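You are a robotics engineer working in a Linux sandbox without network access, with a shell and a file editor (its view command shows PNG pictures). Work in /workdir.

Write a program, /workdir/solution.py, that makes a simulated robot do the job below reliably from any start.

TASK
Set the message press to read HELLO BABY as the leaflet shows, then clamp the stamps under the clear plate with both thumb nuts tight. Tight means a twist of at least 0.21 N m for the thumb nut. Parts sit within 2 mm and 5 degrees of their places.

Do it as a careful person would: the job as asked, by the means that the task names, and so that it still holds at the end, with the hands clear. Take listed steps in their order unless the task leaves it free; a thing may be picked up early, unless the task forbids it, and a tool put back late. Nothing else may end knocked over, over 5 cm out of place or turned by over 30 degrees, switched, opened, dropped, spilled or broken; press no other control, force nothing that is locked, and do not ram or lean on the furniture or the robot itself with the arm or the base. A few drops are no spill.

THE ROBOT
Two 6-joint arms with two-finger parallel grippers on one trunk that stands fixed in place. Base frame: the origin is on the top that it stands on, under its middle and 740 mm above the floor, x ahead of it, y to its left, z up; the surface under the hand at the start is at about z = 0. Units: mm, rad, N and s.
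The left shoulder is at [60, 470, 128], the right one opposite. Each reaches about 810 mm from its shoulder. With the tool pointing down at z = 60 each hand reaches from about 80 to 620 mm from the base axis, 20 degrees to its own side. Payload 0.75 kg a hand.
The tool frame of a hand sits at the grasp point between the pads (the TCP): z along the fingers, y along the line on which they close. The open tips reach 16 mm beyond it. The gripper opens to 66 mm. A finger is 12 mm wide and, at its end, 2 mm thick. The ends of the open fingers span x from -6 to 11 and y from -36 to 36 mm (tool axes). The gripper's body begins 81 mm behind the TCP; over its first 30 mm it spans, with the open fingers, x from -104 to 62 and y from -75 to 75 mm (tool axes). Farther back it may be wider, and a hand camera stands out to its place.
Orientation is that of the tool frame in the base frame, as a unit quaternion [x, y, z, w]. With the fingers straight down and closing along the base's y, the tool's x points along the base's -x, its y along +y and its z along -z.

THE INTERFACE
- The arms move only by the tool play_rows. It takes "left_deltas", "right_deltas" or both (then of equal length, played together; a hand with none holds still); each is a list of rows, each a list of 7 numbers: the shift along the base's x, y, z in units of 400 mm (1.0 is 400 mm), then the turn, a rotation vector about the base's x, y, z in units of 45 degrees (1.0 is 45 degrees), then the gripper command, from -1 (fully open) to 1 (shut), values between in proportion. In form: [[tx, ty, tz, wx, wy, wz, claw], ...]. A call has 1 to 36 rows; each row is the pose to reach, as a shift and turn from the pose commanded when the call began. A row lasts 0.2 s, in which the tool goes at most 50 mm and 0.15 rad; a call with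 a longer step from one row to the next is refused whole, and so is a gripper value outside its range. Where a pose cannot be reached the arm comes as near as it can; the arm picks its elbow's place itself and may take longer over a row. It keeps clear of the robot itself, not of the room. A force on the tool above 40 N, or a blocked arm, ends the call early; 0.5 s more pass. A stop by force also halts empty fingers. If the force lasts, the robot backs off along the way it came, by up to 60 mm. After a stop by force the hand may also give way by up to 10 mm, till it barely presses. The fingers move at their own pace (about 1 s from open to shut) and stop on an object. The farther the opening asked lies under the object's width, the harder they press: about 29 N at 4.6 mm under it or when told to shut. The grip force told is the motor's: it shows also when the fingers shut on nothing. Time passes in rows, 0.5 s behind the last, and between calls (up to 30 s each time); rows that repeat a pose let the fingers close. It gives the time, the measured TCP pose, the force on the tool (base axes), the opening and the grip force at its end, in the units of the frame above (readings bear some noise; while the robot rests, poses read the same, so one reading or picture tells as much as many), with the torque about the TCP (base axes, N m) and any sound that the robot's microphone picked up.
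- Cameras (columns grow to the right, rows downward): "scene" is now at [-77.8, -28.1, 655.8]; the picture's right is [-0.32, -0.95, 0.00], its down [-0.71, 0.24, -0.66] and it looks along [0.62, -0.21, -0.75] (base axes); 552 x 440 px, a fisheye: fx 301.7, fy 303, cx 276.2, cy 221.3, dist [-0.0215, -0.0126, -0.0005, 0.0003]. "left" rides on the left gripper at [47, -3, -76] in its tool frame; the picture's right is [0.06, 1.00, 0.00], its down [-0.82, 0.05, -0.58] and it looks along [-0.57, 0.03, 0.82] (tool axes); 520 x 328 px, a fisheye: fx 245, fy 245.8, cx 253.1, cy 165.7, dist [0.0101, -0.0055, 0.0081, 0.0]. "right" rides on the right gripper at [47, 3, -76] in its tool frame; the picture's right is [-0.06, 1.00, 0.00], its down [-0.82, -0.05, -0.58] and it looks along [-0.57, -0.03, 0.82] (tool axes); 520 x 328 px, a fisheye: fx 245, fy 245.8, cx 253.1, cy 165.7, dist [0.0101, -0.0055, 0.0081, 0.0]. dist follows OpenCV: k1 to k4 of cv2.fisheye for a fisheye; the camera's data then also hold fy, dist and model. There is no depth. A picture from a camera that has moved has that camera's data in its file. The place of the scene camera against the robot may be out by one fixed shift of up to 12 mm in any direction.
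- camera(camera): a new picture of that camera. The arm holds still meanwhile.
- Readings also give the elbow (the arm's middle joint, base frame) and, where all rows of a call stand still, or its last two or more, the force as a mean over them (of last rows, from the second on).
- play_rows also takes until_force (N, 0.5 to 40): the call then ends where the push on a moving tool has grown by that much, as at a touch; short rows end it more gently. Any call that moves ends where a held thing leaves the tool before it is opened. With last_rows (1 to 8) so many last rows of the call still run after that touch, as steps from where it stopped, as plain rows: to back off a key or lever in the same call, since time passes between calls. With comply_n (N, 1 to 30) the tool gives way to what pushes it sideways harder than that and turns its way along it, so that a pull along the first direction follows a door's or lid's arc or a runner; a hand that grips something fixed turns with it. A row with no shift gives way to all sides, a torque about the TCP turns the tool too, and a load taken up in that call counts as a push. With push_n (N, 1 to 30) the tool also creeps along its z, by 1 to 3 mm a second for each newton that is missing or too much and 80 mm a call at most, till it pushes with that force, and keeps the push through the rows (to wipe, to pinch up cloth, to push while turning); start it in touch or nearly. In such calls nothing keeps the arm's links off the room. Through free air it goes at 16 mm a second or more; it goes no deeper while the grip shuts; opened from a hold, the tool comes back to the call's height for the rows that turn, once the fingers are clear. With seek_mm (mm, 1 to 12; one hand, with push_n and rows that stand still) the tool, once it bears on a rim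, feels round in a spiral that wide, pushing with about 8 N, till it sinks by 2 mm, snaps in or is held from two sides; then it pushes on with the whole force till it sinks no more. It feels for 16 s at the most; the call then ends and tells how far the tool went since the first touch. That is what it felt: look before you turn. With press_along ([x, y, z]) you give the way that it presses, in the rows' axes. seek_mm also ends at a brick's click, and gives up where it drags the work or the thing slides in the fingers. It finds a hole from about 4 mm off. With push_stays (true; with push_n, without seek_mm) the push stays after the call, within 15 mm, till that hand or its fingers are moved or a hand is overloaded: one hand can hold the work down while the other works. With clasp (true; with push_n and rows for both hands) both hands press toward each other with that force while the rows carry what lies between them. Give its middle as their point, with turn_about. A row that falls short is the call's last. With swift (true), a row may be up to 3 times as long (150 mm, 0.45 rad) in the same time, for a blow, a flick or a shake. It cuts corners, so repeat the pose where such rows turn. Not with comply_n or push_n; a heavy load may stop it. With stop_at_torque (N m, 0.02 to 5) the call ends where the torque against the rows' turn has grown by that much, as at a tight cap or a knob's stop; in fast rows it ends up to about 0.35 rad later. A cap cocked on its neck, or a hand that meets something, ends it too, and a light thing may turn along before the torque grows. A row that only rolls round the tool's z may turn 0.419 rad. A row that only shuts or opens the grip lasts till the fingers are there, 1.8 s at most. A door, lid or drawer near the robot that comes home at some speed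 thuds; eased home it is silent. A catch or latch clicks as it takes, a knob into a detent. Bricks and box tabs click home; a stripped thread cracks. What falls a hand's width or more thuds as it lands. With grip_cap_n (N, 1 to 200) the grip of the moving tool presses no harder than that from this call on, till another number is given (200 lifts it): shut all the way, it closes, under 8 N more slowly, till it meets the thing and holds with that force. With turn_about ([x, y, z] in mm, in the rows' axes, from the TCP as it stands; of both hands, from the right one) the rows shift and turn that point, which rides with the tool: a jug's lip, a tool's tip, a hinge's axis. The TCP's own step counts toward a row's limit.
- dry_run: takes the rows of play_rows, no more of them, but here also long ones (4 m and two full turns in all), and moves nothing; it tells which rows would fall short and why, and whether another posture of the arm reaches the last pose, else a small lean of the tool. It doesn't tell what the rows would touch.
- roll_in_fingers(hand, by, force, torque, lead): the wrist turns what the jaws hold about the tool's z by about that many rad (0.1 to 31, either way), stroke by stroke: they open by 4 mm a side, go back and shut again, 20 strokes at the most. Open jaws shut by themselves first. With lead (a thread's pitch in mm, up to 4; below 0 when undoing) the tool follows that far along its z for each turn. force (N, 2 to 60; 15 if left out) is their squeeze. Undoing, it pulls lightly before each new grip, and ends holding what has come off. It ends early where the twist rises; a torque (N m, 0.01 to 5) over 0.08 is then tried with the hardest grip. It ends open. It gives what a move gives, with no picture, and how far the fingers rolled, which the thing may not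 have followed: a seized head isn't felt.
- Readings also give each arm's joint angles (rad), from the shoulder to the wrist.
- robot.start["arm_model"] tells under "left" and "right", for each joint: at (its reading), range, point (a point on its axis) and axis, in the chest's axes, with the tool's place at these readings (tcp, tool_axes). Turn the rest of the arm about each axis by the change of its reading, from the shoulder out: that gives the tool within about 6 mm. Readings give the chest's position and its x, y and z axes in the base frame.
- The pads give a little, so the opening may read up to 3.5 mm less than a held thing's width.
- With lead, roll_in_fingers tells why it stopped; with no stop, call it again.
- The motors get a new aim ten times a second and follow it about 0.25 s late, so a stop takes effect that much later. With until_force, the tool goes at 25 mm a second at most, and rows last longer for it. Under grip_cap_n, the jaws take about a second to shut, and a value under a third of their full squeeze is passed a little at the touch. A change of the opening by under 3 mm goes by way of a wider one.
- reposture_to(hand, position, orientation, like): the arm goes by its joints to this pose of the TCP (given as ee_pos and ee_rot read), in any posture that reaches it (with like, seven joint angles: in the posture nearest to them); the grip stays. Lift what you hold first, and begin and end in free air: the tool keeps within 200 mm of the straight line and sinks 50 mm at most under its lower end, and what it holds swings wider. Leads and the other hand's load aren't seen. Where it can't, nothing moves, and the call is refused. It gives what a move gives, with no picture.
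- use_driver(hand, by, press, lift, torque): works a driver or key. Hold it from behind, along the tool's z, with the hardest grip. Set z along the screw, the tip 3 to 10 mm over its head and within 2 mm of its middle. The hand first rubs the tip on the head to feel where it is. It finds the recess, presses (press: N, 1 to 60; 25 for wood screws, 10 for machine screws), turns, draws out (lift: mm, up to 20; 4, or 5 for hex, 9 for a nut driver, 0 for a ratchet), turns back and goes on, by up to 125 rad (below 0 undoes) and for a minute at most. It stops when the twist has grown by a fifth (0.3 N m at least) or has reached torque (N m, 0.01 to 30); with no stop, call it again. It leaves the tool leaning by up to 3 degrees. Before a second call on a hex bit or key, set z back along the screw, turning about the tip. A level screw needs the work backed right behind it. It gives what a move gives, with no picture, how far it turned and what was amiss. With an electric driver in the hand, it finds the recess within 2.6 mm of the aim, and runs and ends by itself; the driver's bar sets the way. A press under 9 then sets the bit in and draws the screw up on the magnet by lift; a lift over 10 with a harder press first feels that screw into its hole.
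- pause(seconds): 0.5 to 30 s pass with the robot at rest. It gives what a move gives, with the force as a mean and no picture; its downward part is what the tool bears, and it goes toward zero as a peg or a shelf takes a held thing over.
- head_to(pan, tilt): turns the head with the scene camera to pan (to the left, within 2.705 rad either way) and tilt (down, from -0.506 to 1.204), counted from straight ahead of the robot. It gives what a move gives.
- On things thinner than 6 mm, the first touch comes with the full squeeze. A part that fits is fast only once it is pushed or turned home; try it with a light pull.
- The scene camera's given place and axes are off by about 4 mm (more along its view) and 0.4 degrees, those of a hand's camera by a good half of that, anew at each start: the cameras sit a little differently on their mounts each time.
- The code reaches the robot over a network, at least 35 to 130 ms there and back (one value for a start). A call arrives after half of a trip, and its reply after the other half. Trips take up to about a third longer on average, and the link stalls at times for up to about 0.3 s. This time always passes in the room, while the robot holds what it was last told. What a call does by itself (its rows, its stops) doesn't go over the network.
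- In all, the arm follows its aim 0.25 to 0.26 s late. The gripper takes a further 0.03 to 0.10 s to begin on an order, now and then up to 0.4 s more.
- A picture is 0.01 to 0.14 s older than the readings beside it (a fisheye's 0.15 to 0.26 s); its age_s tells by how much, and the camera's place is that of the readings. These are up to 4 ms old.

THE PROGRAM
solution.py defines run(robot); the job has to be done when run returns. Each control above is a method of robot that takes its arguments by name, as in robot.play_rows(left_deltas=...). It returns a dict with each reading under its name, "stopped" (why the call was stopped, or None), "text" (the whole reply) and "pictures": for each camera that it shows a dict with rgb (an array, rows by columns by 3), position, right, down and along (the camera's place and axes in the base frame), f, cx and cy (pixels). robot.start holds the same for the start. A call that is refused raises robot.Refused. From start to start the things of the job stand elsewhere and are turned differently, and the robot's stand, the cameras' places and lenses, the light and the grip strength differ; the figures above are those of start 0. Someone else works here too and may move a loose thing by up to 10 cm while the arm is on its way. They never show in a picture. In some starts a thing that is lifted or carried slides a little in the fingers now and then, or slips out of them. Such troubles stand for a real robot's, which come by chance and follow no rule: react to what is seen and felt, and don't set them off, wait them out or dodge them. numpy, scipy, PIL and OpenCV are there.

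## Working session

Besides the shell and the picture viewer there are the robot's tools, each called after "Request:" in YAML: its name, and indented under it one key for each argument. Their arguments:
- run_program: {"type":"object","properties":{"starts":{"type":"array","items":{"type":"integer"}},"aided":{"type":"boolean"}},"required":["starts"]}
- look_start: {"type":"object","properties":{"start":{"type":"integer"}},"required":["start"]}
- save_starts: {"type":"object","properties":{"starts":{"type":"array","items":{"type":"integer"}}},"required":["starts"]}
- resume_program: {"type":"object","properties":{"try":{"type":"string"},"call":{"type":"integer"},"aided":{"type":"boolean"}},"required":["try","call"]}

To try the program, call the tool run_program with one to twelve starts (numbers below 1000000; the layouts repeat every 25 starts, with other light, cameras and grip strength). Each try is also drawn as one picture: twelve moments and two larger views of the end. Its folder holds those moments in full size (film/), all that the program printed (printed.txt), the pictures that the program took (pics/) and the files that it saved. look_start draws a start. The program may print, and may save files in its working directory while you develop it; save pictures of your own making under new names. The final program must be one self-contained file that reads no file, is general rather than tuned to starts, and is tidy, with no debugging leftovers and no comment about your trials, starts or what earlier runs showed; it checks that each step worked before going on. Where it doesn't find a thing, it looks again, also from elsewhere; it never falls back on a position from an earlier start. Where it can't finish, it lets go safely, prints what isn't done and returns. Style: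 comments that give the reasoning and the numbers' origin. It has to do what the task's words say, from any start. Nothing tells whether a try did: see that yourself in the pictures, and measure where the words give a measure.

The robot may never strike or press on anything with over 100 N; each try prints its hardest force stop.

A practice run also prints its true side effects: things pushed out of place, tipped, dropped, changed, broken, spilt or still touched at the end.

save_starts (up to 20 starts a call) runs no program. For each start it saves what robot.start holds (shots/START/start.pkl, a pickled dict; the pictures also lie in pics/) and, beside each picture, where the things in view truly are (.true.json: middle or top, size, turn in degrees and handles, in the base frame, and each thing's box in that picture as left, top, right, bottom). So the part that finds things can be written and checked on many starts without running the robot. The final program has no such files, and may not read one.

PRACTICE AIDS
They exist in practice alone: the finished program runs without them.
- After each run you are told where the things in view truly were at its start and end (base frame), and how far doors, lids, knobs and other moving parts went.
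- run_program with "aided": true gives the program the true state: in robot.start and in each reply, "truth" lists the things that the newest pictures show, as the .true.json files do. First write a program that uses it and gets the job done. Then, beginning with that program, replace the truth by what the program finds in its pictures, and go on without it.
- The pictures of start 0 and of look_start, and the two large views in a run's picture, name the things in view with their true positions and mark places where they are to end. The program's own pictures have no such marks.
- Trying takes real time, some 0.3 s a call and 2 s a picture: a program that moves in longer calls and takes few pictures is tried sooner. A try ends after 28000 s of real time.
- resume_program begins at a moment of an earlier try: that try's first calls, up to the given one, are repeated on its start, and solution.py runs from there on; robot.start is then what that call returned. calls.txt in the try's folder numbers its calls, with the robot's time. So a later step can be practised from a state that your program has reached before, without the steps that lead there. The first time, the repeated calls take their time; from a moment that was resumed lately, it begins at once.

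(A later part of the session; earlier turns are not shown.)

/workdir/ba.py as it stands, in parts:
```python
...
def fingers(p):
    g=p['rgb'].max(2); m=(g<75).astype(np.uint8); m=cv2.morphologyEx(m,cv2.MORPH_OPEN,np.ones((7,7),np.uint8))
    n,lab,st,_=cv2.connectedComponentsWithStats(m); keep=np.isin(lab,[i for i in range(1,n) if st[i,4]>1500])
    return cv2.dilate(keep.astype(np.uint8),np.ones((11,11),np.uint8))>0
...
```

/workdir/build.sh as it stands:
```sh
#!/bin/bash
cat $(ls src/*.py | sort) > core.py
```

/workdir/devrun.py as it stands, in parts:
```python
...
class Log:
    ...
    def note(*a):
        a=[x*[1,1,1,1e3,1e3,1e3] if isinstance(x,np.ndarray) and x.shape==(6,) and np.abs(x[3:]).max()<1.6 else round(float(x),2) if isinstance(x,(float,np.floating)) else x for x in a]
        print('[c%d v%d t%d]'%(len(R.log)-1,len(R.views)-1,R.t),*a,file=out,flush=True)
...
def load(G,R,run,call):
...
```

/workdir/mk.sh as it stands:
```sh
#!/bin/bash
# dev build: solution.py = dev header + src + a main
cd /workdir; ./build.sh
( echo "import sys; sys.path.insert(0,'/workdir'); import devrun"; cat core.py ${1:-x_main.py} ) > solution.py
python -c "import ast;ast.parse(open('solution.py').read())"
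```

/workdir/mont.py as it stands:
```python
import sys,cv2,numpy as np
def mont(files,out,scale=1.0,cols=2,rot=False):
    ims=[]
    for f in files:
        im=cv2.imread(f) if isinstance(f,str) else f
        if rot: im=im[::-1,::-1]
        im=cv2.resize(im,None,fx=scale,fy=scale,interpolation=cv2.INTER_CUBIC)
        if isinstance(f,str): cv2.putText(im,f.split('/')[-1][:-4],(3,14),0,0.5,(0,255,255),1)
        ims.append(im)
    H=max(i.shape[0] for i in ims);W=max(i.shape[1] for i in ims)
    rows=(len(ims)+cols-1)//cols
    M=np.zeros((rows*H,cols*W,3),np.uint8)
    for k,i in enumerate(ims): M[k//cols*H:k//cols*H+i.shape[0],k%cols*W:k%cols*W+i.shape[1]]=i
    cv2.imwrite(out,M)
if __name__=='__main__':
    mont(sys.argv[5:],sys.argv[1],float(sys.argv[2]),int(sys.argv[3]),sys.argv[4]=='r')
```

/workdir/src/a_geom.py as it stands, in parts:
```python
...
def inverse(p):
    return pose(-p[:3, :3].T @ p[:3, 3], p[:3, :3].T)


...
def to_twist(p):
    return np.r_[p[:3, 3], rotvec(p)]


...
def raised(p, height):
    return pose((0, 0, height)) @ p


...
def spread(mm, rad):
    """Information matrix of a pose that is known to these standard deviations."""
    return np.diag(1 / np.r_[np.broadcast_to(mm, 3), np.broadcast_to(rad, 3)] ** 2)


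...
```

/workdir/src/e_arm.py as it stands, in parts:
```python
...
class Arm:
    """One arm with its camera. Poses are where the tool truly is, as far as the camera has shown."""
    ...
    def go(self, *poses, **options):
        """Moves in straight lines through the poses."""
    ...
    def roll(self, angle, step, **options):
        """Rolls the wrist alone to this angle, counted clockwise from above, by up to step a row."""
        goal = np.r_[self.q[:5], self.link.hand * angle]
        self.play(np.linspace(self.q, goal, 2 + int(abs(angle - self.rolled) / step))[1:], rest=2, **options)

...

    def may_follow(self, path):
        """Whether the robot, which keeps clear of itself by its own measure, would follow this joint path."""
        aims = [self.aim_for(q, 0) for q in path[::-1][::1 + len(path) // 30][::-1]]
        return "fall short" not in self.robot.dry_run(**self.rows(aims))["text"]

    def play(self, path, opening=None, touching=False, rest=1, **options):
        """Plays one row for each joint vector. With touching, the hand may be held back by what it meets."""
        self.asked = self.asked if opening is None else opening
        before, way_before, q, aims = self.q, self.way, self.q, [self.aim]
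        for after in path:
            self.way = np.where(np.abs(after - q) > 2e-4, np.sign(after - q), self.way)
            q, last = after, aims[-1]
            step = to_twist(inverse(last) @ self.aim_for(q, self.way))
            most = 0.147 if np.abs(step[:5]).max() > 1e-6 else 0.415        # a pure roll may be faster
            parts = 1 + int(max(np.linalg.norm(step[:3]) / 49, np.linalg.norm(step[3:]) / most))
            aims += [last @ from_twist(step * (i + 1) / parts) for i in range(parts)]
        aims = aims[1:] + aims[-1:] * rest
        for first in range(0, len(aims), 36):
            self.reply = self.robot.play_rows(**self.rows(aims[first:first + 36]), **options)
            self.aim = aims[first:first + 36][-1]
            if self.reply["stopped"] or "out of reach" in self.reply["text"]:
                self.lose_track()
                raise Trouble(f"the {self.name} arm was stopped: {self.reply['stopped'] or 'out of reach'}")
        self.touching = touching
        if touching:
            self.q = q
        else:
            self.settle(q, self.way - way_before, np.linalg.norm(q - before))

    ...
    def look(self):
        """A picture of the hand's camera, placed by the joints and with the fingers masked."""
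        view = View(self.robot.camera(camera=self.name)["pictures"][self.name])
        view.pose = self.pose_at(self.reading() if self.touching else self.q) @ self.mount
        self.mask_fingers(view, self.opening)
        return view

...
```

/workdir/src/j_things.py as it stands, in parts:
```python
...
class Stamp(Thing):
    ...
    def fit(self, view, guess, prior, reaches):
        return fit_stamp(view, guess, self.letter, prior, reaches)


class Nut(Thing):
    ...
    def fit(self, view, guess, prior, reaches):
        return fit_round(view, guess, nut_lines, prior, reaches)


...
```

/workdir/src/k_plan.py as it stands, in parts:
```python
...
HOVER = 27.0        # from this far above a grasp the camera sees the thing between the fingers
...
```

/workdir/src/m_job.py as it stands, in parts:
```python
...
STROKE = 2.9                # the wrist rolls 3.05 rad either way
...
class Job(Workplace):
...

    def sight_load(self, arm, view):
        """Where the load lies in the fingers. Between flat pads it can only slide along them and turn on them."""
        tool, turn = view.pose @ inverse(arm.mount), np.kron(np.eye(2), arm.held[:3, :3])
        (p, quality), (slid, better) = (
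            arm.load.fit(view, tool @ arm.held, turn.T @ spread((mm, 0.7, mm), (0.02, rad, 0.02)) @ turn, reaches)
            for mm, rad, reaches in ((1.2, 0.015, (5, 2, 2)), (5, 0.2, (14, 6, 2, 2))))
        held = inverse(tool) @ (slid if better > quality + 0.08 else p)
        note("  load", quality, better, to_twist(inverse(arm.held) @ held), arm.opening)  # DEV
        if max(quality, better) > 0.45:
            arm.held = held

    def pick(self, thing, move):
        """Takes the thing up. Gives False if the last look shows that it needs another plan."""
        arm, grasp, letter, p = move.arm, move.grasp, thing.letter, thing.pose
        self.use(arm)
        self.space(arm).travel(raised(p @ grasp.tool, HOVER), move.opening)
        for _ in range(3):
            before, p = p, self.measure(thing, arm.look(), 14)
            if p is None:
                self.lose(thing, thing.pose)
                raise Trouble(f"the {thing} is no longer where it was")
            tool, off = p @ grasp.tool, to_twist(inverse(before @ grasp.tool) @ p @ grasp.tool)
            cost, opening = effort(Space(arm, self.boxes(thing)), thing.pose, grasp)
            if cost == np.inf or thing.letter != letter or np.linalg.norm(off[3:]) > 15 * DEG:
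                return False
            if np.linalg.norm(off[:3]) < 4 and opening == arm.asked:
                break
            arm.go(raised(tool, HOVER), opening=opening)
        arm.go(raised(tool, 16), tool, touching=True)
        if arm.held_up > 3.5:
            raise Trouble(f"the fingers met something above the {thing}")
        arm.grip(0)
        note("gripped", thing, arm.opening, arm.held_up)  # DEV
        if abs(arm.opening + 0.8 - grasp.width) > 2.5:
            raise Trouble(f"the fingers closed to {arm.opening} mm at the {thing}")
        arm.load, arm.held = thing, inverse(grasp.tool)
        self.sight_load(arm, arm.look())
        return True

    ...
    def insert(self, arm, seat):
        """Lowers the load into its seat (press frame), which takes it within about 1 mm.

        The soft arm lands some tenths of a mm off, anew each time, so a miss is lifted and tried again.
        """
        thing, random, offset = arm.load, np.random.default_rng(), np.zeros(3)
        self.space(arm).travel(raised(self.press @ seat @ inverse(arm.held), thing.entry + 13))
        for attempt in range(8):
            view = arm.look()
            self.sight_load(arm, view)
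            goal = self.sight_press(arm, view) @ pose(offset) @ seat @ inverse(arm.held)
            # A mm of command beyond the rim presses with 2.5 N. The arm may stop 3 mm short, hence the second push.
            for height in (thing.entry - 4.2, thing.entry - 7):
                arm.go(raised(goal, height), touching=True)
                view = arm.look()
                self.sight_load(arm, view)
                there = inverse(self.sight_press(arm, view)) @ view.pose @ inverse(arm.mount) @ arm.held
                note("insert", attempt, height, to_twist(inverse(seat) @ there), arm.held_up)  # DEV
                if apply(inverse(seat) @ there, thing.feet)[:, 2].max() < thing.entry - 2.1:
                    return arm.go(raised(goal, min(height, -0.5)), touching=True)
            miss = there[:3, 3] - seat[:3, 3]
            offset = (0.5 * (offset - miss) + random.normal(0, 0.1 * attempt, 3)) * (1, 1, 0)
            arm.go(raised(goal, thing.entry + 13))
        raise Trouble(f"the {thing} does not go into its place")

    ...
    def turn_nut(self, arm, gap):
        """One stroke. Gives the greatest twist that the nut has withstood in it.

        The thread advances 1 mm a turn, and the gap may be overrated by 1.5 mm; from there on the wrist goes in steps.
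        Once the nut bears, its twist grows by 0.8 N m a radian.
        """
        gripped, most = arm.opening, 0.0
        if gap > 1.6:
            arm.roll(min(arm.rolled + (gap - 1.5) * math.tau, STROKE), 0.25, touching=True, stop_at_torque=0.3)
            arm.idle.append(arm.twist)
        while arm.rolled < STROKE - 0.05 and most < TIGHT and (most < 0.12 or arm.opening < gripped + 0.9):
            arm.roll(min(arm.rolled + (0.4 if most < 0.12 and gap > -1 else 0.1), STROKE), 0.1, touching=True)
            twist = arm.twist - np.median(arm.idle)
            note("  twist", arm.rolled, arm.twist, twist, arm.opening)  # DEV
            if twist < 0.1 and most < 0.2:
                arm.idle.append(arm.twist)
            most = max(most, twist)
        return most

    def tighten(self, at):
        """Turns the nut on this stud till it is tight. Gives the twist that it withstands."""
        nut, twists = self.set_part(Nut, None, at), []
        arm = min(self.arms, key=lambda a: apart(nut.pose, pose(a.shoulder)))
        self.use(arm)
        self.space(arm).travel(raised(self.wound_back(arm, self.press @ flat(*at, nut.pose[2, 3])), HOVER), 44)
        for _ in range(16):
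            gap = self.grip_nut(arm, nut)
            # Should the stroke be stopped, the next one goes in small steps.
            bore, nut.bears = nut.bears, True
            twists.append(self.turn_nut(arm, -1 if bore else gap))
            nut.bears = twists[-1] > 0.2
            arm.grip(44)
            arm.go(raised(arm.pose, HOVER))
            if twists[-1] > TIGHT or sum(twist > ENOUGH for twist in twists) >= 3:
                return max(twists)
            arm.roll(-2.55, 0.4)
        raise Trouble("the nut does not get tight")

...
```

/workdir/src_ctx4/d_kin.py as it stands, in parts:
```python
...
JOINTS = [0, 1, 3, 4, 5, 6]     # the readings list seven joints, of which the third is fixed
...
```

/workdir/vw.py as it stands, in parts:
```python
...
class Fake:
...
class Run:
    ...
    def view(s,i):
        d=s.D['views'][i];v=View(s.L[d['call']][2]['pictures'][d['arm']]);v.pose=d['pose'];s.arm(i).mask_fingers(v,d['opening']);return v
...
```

View /workdir/v/a.png

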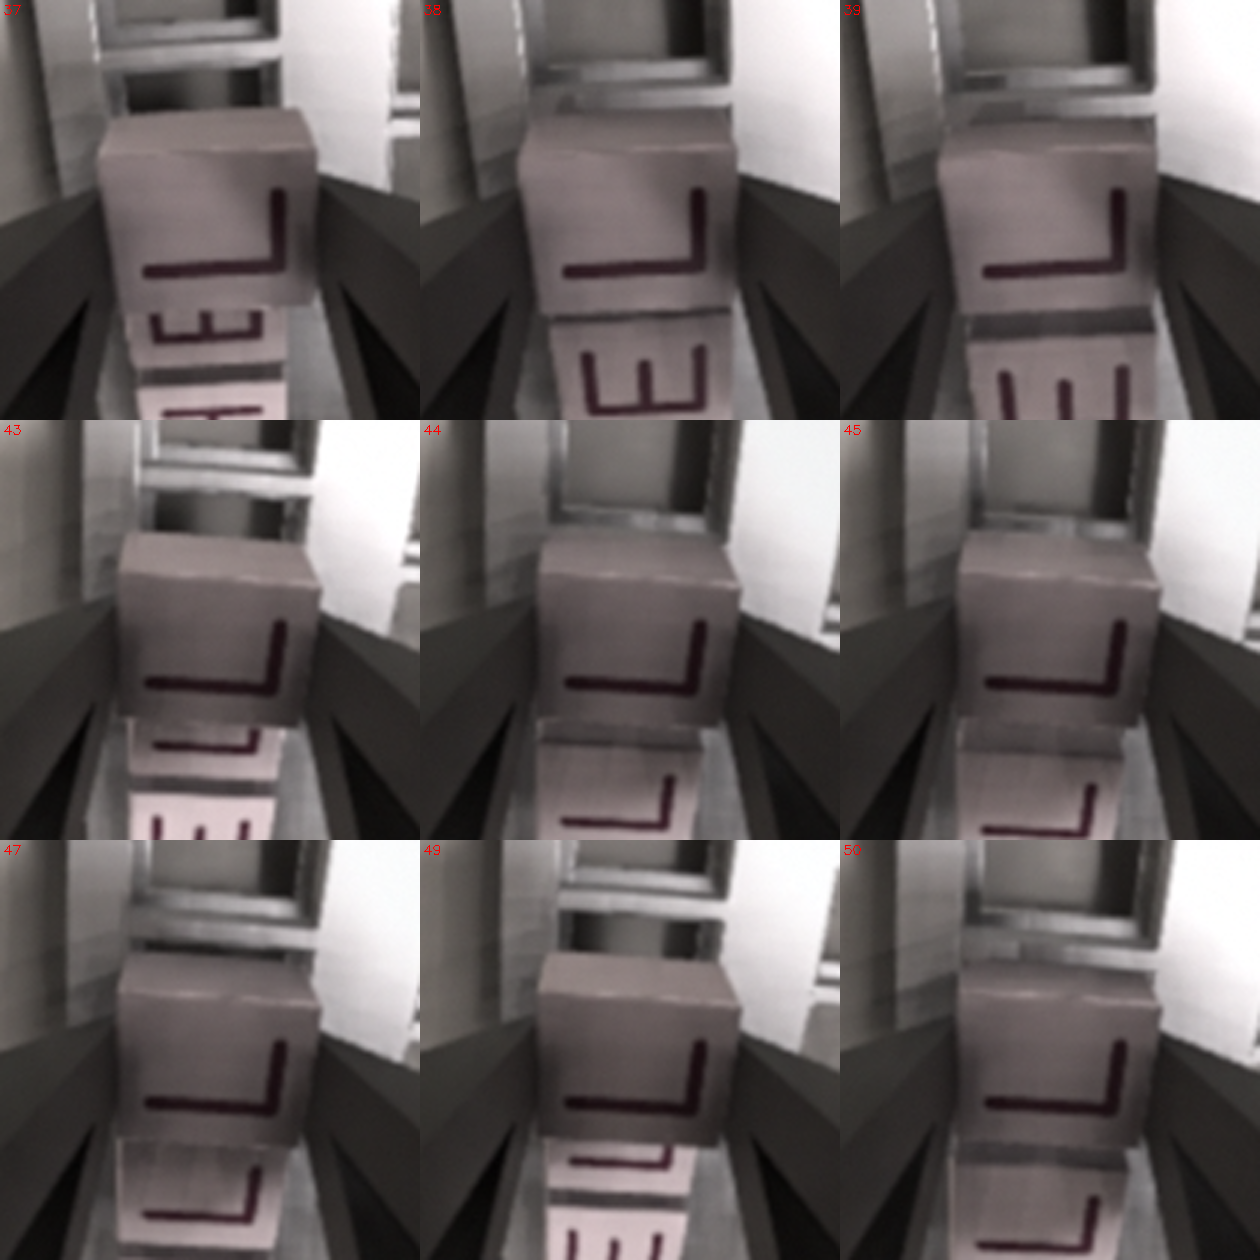

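```bash
cd /workdir && cat > an36.py <<'E'
from vw import *
R=Run(sys.argv[1]);arm=sys.argv[2]
a=Arm(Fake(R.L[0][2]),arm)
for i in range(int(sys.argv[3]),int(sys.argv[4])):
    n,k,r=R.L[i]
    if n!='play_rows': print(i,n);continue
    rows=np.array(k[arm+'_deltas']);q=np.array(r[arm+'_joint angles'])[JOINTS]
    T=[t for t in r.get('truth',[]) if 'nut' in t['name'] and t['centre'][2]>30]
    print(i,len(rows),'d',rows[-1,:3]*400,rows[-1,3:6]*45,'ee',np.array(r[arm+'_ee_pos']),'q',np.round(q*1000),'F',np.array(r[arm+'_ft_force']),'M',r[arm+'_moment'][2],r[arm+'_grip_width'],[(t['centre'][2],t['yaw']) for t in T])
E
python an36.py 015_start26 right 425 460 | cut -c1-220
```

```text
425 camera
426 36 d [-5.68 -6.32 -7.45] [  -4.69   11.7  -109.5 ] ee [ 286.7 -212.8  102.7] q [  791.    26.  1974.   108.  1134. -1456.] F [ 2.4  3.2 -0.3] M -0.07 44.5 [(46.0, -56.0), (52.0, -96.0)]
427 14 d [ -0.14  -0.71 -16.65] [ 3.08 -4.85 70.74] ee [ 287.1 -213.1   90.6] q [  789.    54.  1984.   108.  1112. -2702.] F [-0.3  1.9  1.7] M -0.04 44.5 [(46.0, -56.0), (52.0, -96.0)]
428 camera
429 6 d [  3.58  -2.89 -24.18] [-0.25  0.54 -7.99] ee [ 290.3 -215.    67.6] q [  777.    91.  2023.   120.  1033. -2599.] F [-0.4  0.8  2.3] M 0.08 44.5 [(46.0, -56.0), (52.0, -96.0)]
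430 2 d [0. 0. 0.] [0. 0. 0.] ee [ 290.3 -214.9   66.5] q [  775.    91.  2028.   122.  1025. -2599.] F [1.7 2.5 4.1] M 0.11 25.0 [(46.0, -56.0), (52.0, -96.0)]
431 24 d [ 0.  0. -0.] [ 3.18 -3.17 44.7 ] ee [ 290.4 -216.2   65.7] q [ 768.   96. 2025.  129. 1033. 2894.] F [1.2 1.7 5.2] M 0.07 25.0 [(46.0, -56.0), (51.0, -51.0)]
432 2 d [0. 0. 0.] [0. 0. 0.] ee [ 290.5 -216.2   65.3] q [ 768.   96. 2026.  129. 1031. 2894.] F [1.3 2.  2.4] M -0.09 44.3 [(46.0, -56.0), (51.0, -51.0)]
433 5 d [ 2.69  4.03 39.7 ] [ 1.63 -1.26  0.52] ee [ 290.9 -216.    96.6] q [ 768.   40. 1979.  126. 1121. 2901.] F [ 0.5 -0.2 -5.2] M 0.05 44.3 [(46.0, -56.0), (51.0, -51.0)]
434 16 d [0. 0. 0.] [ -2.34   5.13 -46.81] ee [ 291.3 -215.3   98.7] q [  768.    37.  1976.   126.  1122. -2559.] F [ 0.9  2.1 -1.9] M -0.05 44.3 [(46.0, -56.0), (51.0, -51.0)]
435 camera
436 5 d [ -7.75  -2.17 -45.29] [-2.1   0.79  2.38] ee [ 286.9 -215.6   60.6] q [  784.    99.  2039.   119.  1016. -2594.] F [0.8 1.5 2.9] M -0.03 44.3 [(46.0, -56.0), (51.0, -51.0)]
437 2 d [0. 0. 0.] [0. 0. 0.] ee [ 286.5 -215.9   59.2] q [  784.    99.  2044.   119.  1009. -2594.] F [3.  2.3 4.7] M 0.01 25.2 [(46.0, -56.0), (51.0, -51.0)]
438 24 d [0. 0. 0.] [ 2.86 -3.46 44.87] ee [ 288.3 -219.3   58.6] q [ 782.   98. 2049.  101. 1004. 2904.] F [ 0.7 -2.8  0.4] M 0.1 25.4 [(46.0, -56.0), (50.0, -6.0)]
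439 2 d [0. 0. 0.] [0. 0. 0.] ee [ 285.6 -219.    58.5] q [ 785.   98. 2049.  106. 1014. 2906.] F [-2.2 -5.  -0.9] M 0.1 44.4 [(46.0, -56.0), (50.0, -6.0)]
440 5 d [ 2.62  4.02 39.33] [ 1.6  -1.22  0.51] ee [ 286.9 -215.9   90.2] q [ 785.   42. 2000.  110. 1098. 2909.] F [ 1.1  0.2 -4.2] M -0.08 44.4 [(46.0, -56.0), (50.0, -6.0)]
441 16 d [0. 0. 0.] [ -1.93   4.69 -46.56] ee [ 287.1 -214.4   93.2] q [  787.    38.  1995.   110.  1101. -2548.] F [ 0.9  0.2 -2.8] M -0.08 44.4 [(46.0, -56.0), (50.0, -6.0)]
442 camera
443 5 d [ -0.08  -6.55 -40.48] [-1.33  1.51  1.95] ee [ 287.2 -216.2   59.9] q [  780.   101.  2040.   122.  1012. -2616.] F [-0.5  0.8  3. ] M -0.06 44.4 [(46.0, -56.0), (50.0, -6.0)]
444 2 d [0. 0. 0.] [0. 0. 0.] ee [ 287.3 -215.8   59.5] q [  780.   101.  2042.   122.  1009. -2618.] F [0.  0.9 2.6] M -0.08 25.1 [(46.0, -56.0), (50.0, -6.0)]
445 25 d [0. 0. 0.] [ 2.86 -3.38 43.46] ee [ 289.1 -218.5   58.4] q [ 778.   99. 2047.  110. 1002. 2902.] F [-0.7 -1.4  0.1] M 0.08 25.1 [(46.0, -56.0), (49.0, 39.0)]
446 2 d [0. 0. 0.] [0. 0. 0.] ee [ 287.3 -219.8   58.2] q [ 778.  101. 2047.  110. 1014. 2908.] F [-1.2 -2.4 -0.1] M 0.04 44.2 [(46.0, -56.0), (49.0, 39.0)]
447 5 d [ 3.    3.84 39.52] [ 1.52 -1.31  0.57] ee [ 289.2 -217.8   89.3] q [ 778.   47. 1997.  105. 1103. 2916.] F [ 0.9 -0.3 -3.4] M -0.08 44.2 [(46.0, -56.0), (49.0, 39.0)]
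448 16 d [0. 0. 0.] [ -1.88   4.38 -46.18] ee [ 288.9 -215.3   92.6] q [  780.    42.  1991.   113.  1103. -2559.] F [-0.9  0.3 -1. ] M -0.1 44.2 [(46.0, -56.0), (49.0, 39.0)]
449 camera
450 5 d [ -6.43  -2.   -41.3 ] [-1.51  1.38  1.59] ee [ 286.6 -217.3   58.1] q [  782.    99.  2049.   119.  1004. -2595.] F [ 1.3 -0.6  2.6] M -0.02 44.2 [(46.0, -56.0), (49.0, 39.0)]
451 2 d [0. 0. 0.] [0. 0. 0.] ee [ 285.7 -216.    57.5] q [  784.   101.  2049.   120.  1002. -2597.] F [2.3 0.9 4.2] M 0.07 25.1 [(46.0, -56.0), (49.0, 39.0)]
452 24 d [ 0.  0. -0.] [ 2.89 -3.41 44.75] ee [ 288.1 -219.5   56.9] q [ 780.   99. 2053.  106. 1000. 2901.] F [ 1.5 -2.4  4.5] M 0.16 25.4 [(46.0, -55.0), (48.0, 84.0)]
453 2 d [0. 0. 0.] [0. 0. 0.] ee [ 287.4 -219.    56.9] q [ 780.  101. 2051.  108. 1002. 2906.] F [ 0.  -3.7  2.2] M 0.04 44.3 [(46.0, -55.0), (48.0, 84.0)]
454 5 d [ 2.82  4.28 39.88] [ 1.65 -1.25  0.52] ee [ 286.1 -215.9   87.4] q [ 787.   47. 2005.  110. 1091. 2911.] F [ 0.8 -0.2 -3.9] M -0.09 44.4 [(46.0, -55.0), (48.0, 84.0)]
455 16 d [0. 0. 0.] [ -2.02   4.67 -46.44] ee [ 286.1 -214.4   92. ] q [  789.    38.  1998.   112.  1100. -2552.] F [-2.  -2.2 -2.5] M -0.07 44.4 [(46.0, -55.0), (48.0, 84.0)]
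456 camera
457 5 d [  1.02  -6.99 -42.03] [-1.45  1.45  0.95] ee [ 287.1 -217.    57.1] q [  780.   106.  2044.   119.  1007. -2604.] F [-1.8 -0.7  7.3] M 0.02 43.8 [(46.0, -55.0), (48.0, 84.0)]
458 2 d [0. 0. 0.] [0. 0. 0.] ee [ 287.6 -215.8   57.1] q [  780.   105.  2046.   124.  1000. -2608.] F [-0.8  1.2  5.8] M 0.03 25.3 [(46.0, -55.0), (48.0, 84.0)]
459 24 d [ 0.  0. -0.] [ 2.95 -3.45 44.16] ee [ 288.1 -212.8   57.4] q [  782.   105.  2046.   131.   988. -1805.] F [1.2 0.3 1.9] M -0.18 25.3 [(46.0, -55.0), (48.0, 38.0)]
```

```bash
cd /workdir && python - <<'E'
import re
p='src/m_job.py';s=open(p).read()
old=s[s.index("    def sight_load"):s.index("    def pick")]
new='''    def sight_load(self, arm, view, may_turn=True):
        """Where the load lies in the fingers. Between flat pads it can only slide along them and turn on them."""
        tool, turn = view.pose @ inverse(arm.mount), np.kron(np.eye(2), arm.held[:3, :3])
        (p, quality), (slid, better) = (
            arm.load.fit(view, tool @ arm.held, turn.T @ spread((mm, 0.7, mm), (0.02, rad, 0.02)) @ turn, reaches)
            for mm, rad, reaches in ((1.2, 0.015, (5, 2, 2)), (5, 0.2 if may_turn else 0.015, (14, 6, 2, 2))))
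        held = inverse(tool) @ (slid if better > quality + 0.08 else p)
        note("  load", quality, better, to_twist(inverse(arm.held) @ held), arm.opening)  # DEV
        if max(quality, better) > 0.45:
            arm.held = held

'''
s=s.replace(old,new)
s=s.replace('''                view = arm.look()
                self.sight_load(arm, view)
                there =''','''                view = arm.look()
                # Down here the load's lower edges blend with the deck, and they alone would tell a turn.
                self.sight_load(arm, view, may_turn=False)
                there =''')
s=s.replace('''            arm.go(raised(arm.pose, HOVER))
            if twists''','''            # A rolling wrist lets the other joints creep, so the readings say nothing about the command here.
            arm.go(raised(arm.pose, HOVER), touching=True)
            if twists''')
s=s.replace("arm.roll(-2.55, 0.4)","arm.roll(-2.55, 0.4, touching=True)")
s=s.replace('''        gripped, most = arm.opening, 0.0
''','''        gripped, first, most = arm.opening, arm.rolled, 0.0
''')
s=s.replace('''            arm.roll(min(arm.rolled + (0.4 if most < 0.12 and gap > -1 else 0.1), STROKE), 0.1, touching=True)
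''','''            step = 0.04 if gap == -1 and arm.rolled < first + 0.15 else 0.4 if most < 0.12 and gap > -1 else 0.1
            arm.roll(min(arm.rolled + step, STROKE), 0.1, touching=True)
''')
open(p,'w').write(s)
p='src/e_arm.py';s=open(p).read()
s=s.replace(s[s.index("    def may_follow"):s.index("    def play")],"")
open(p,'w').write(s)
E
./mk.sh
```

```text
(no output)
```

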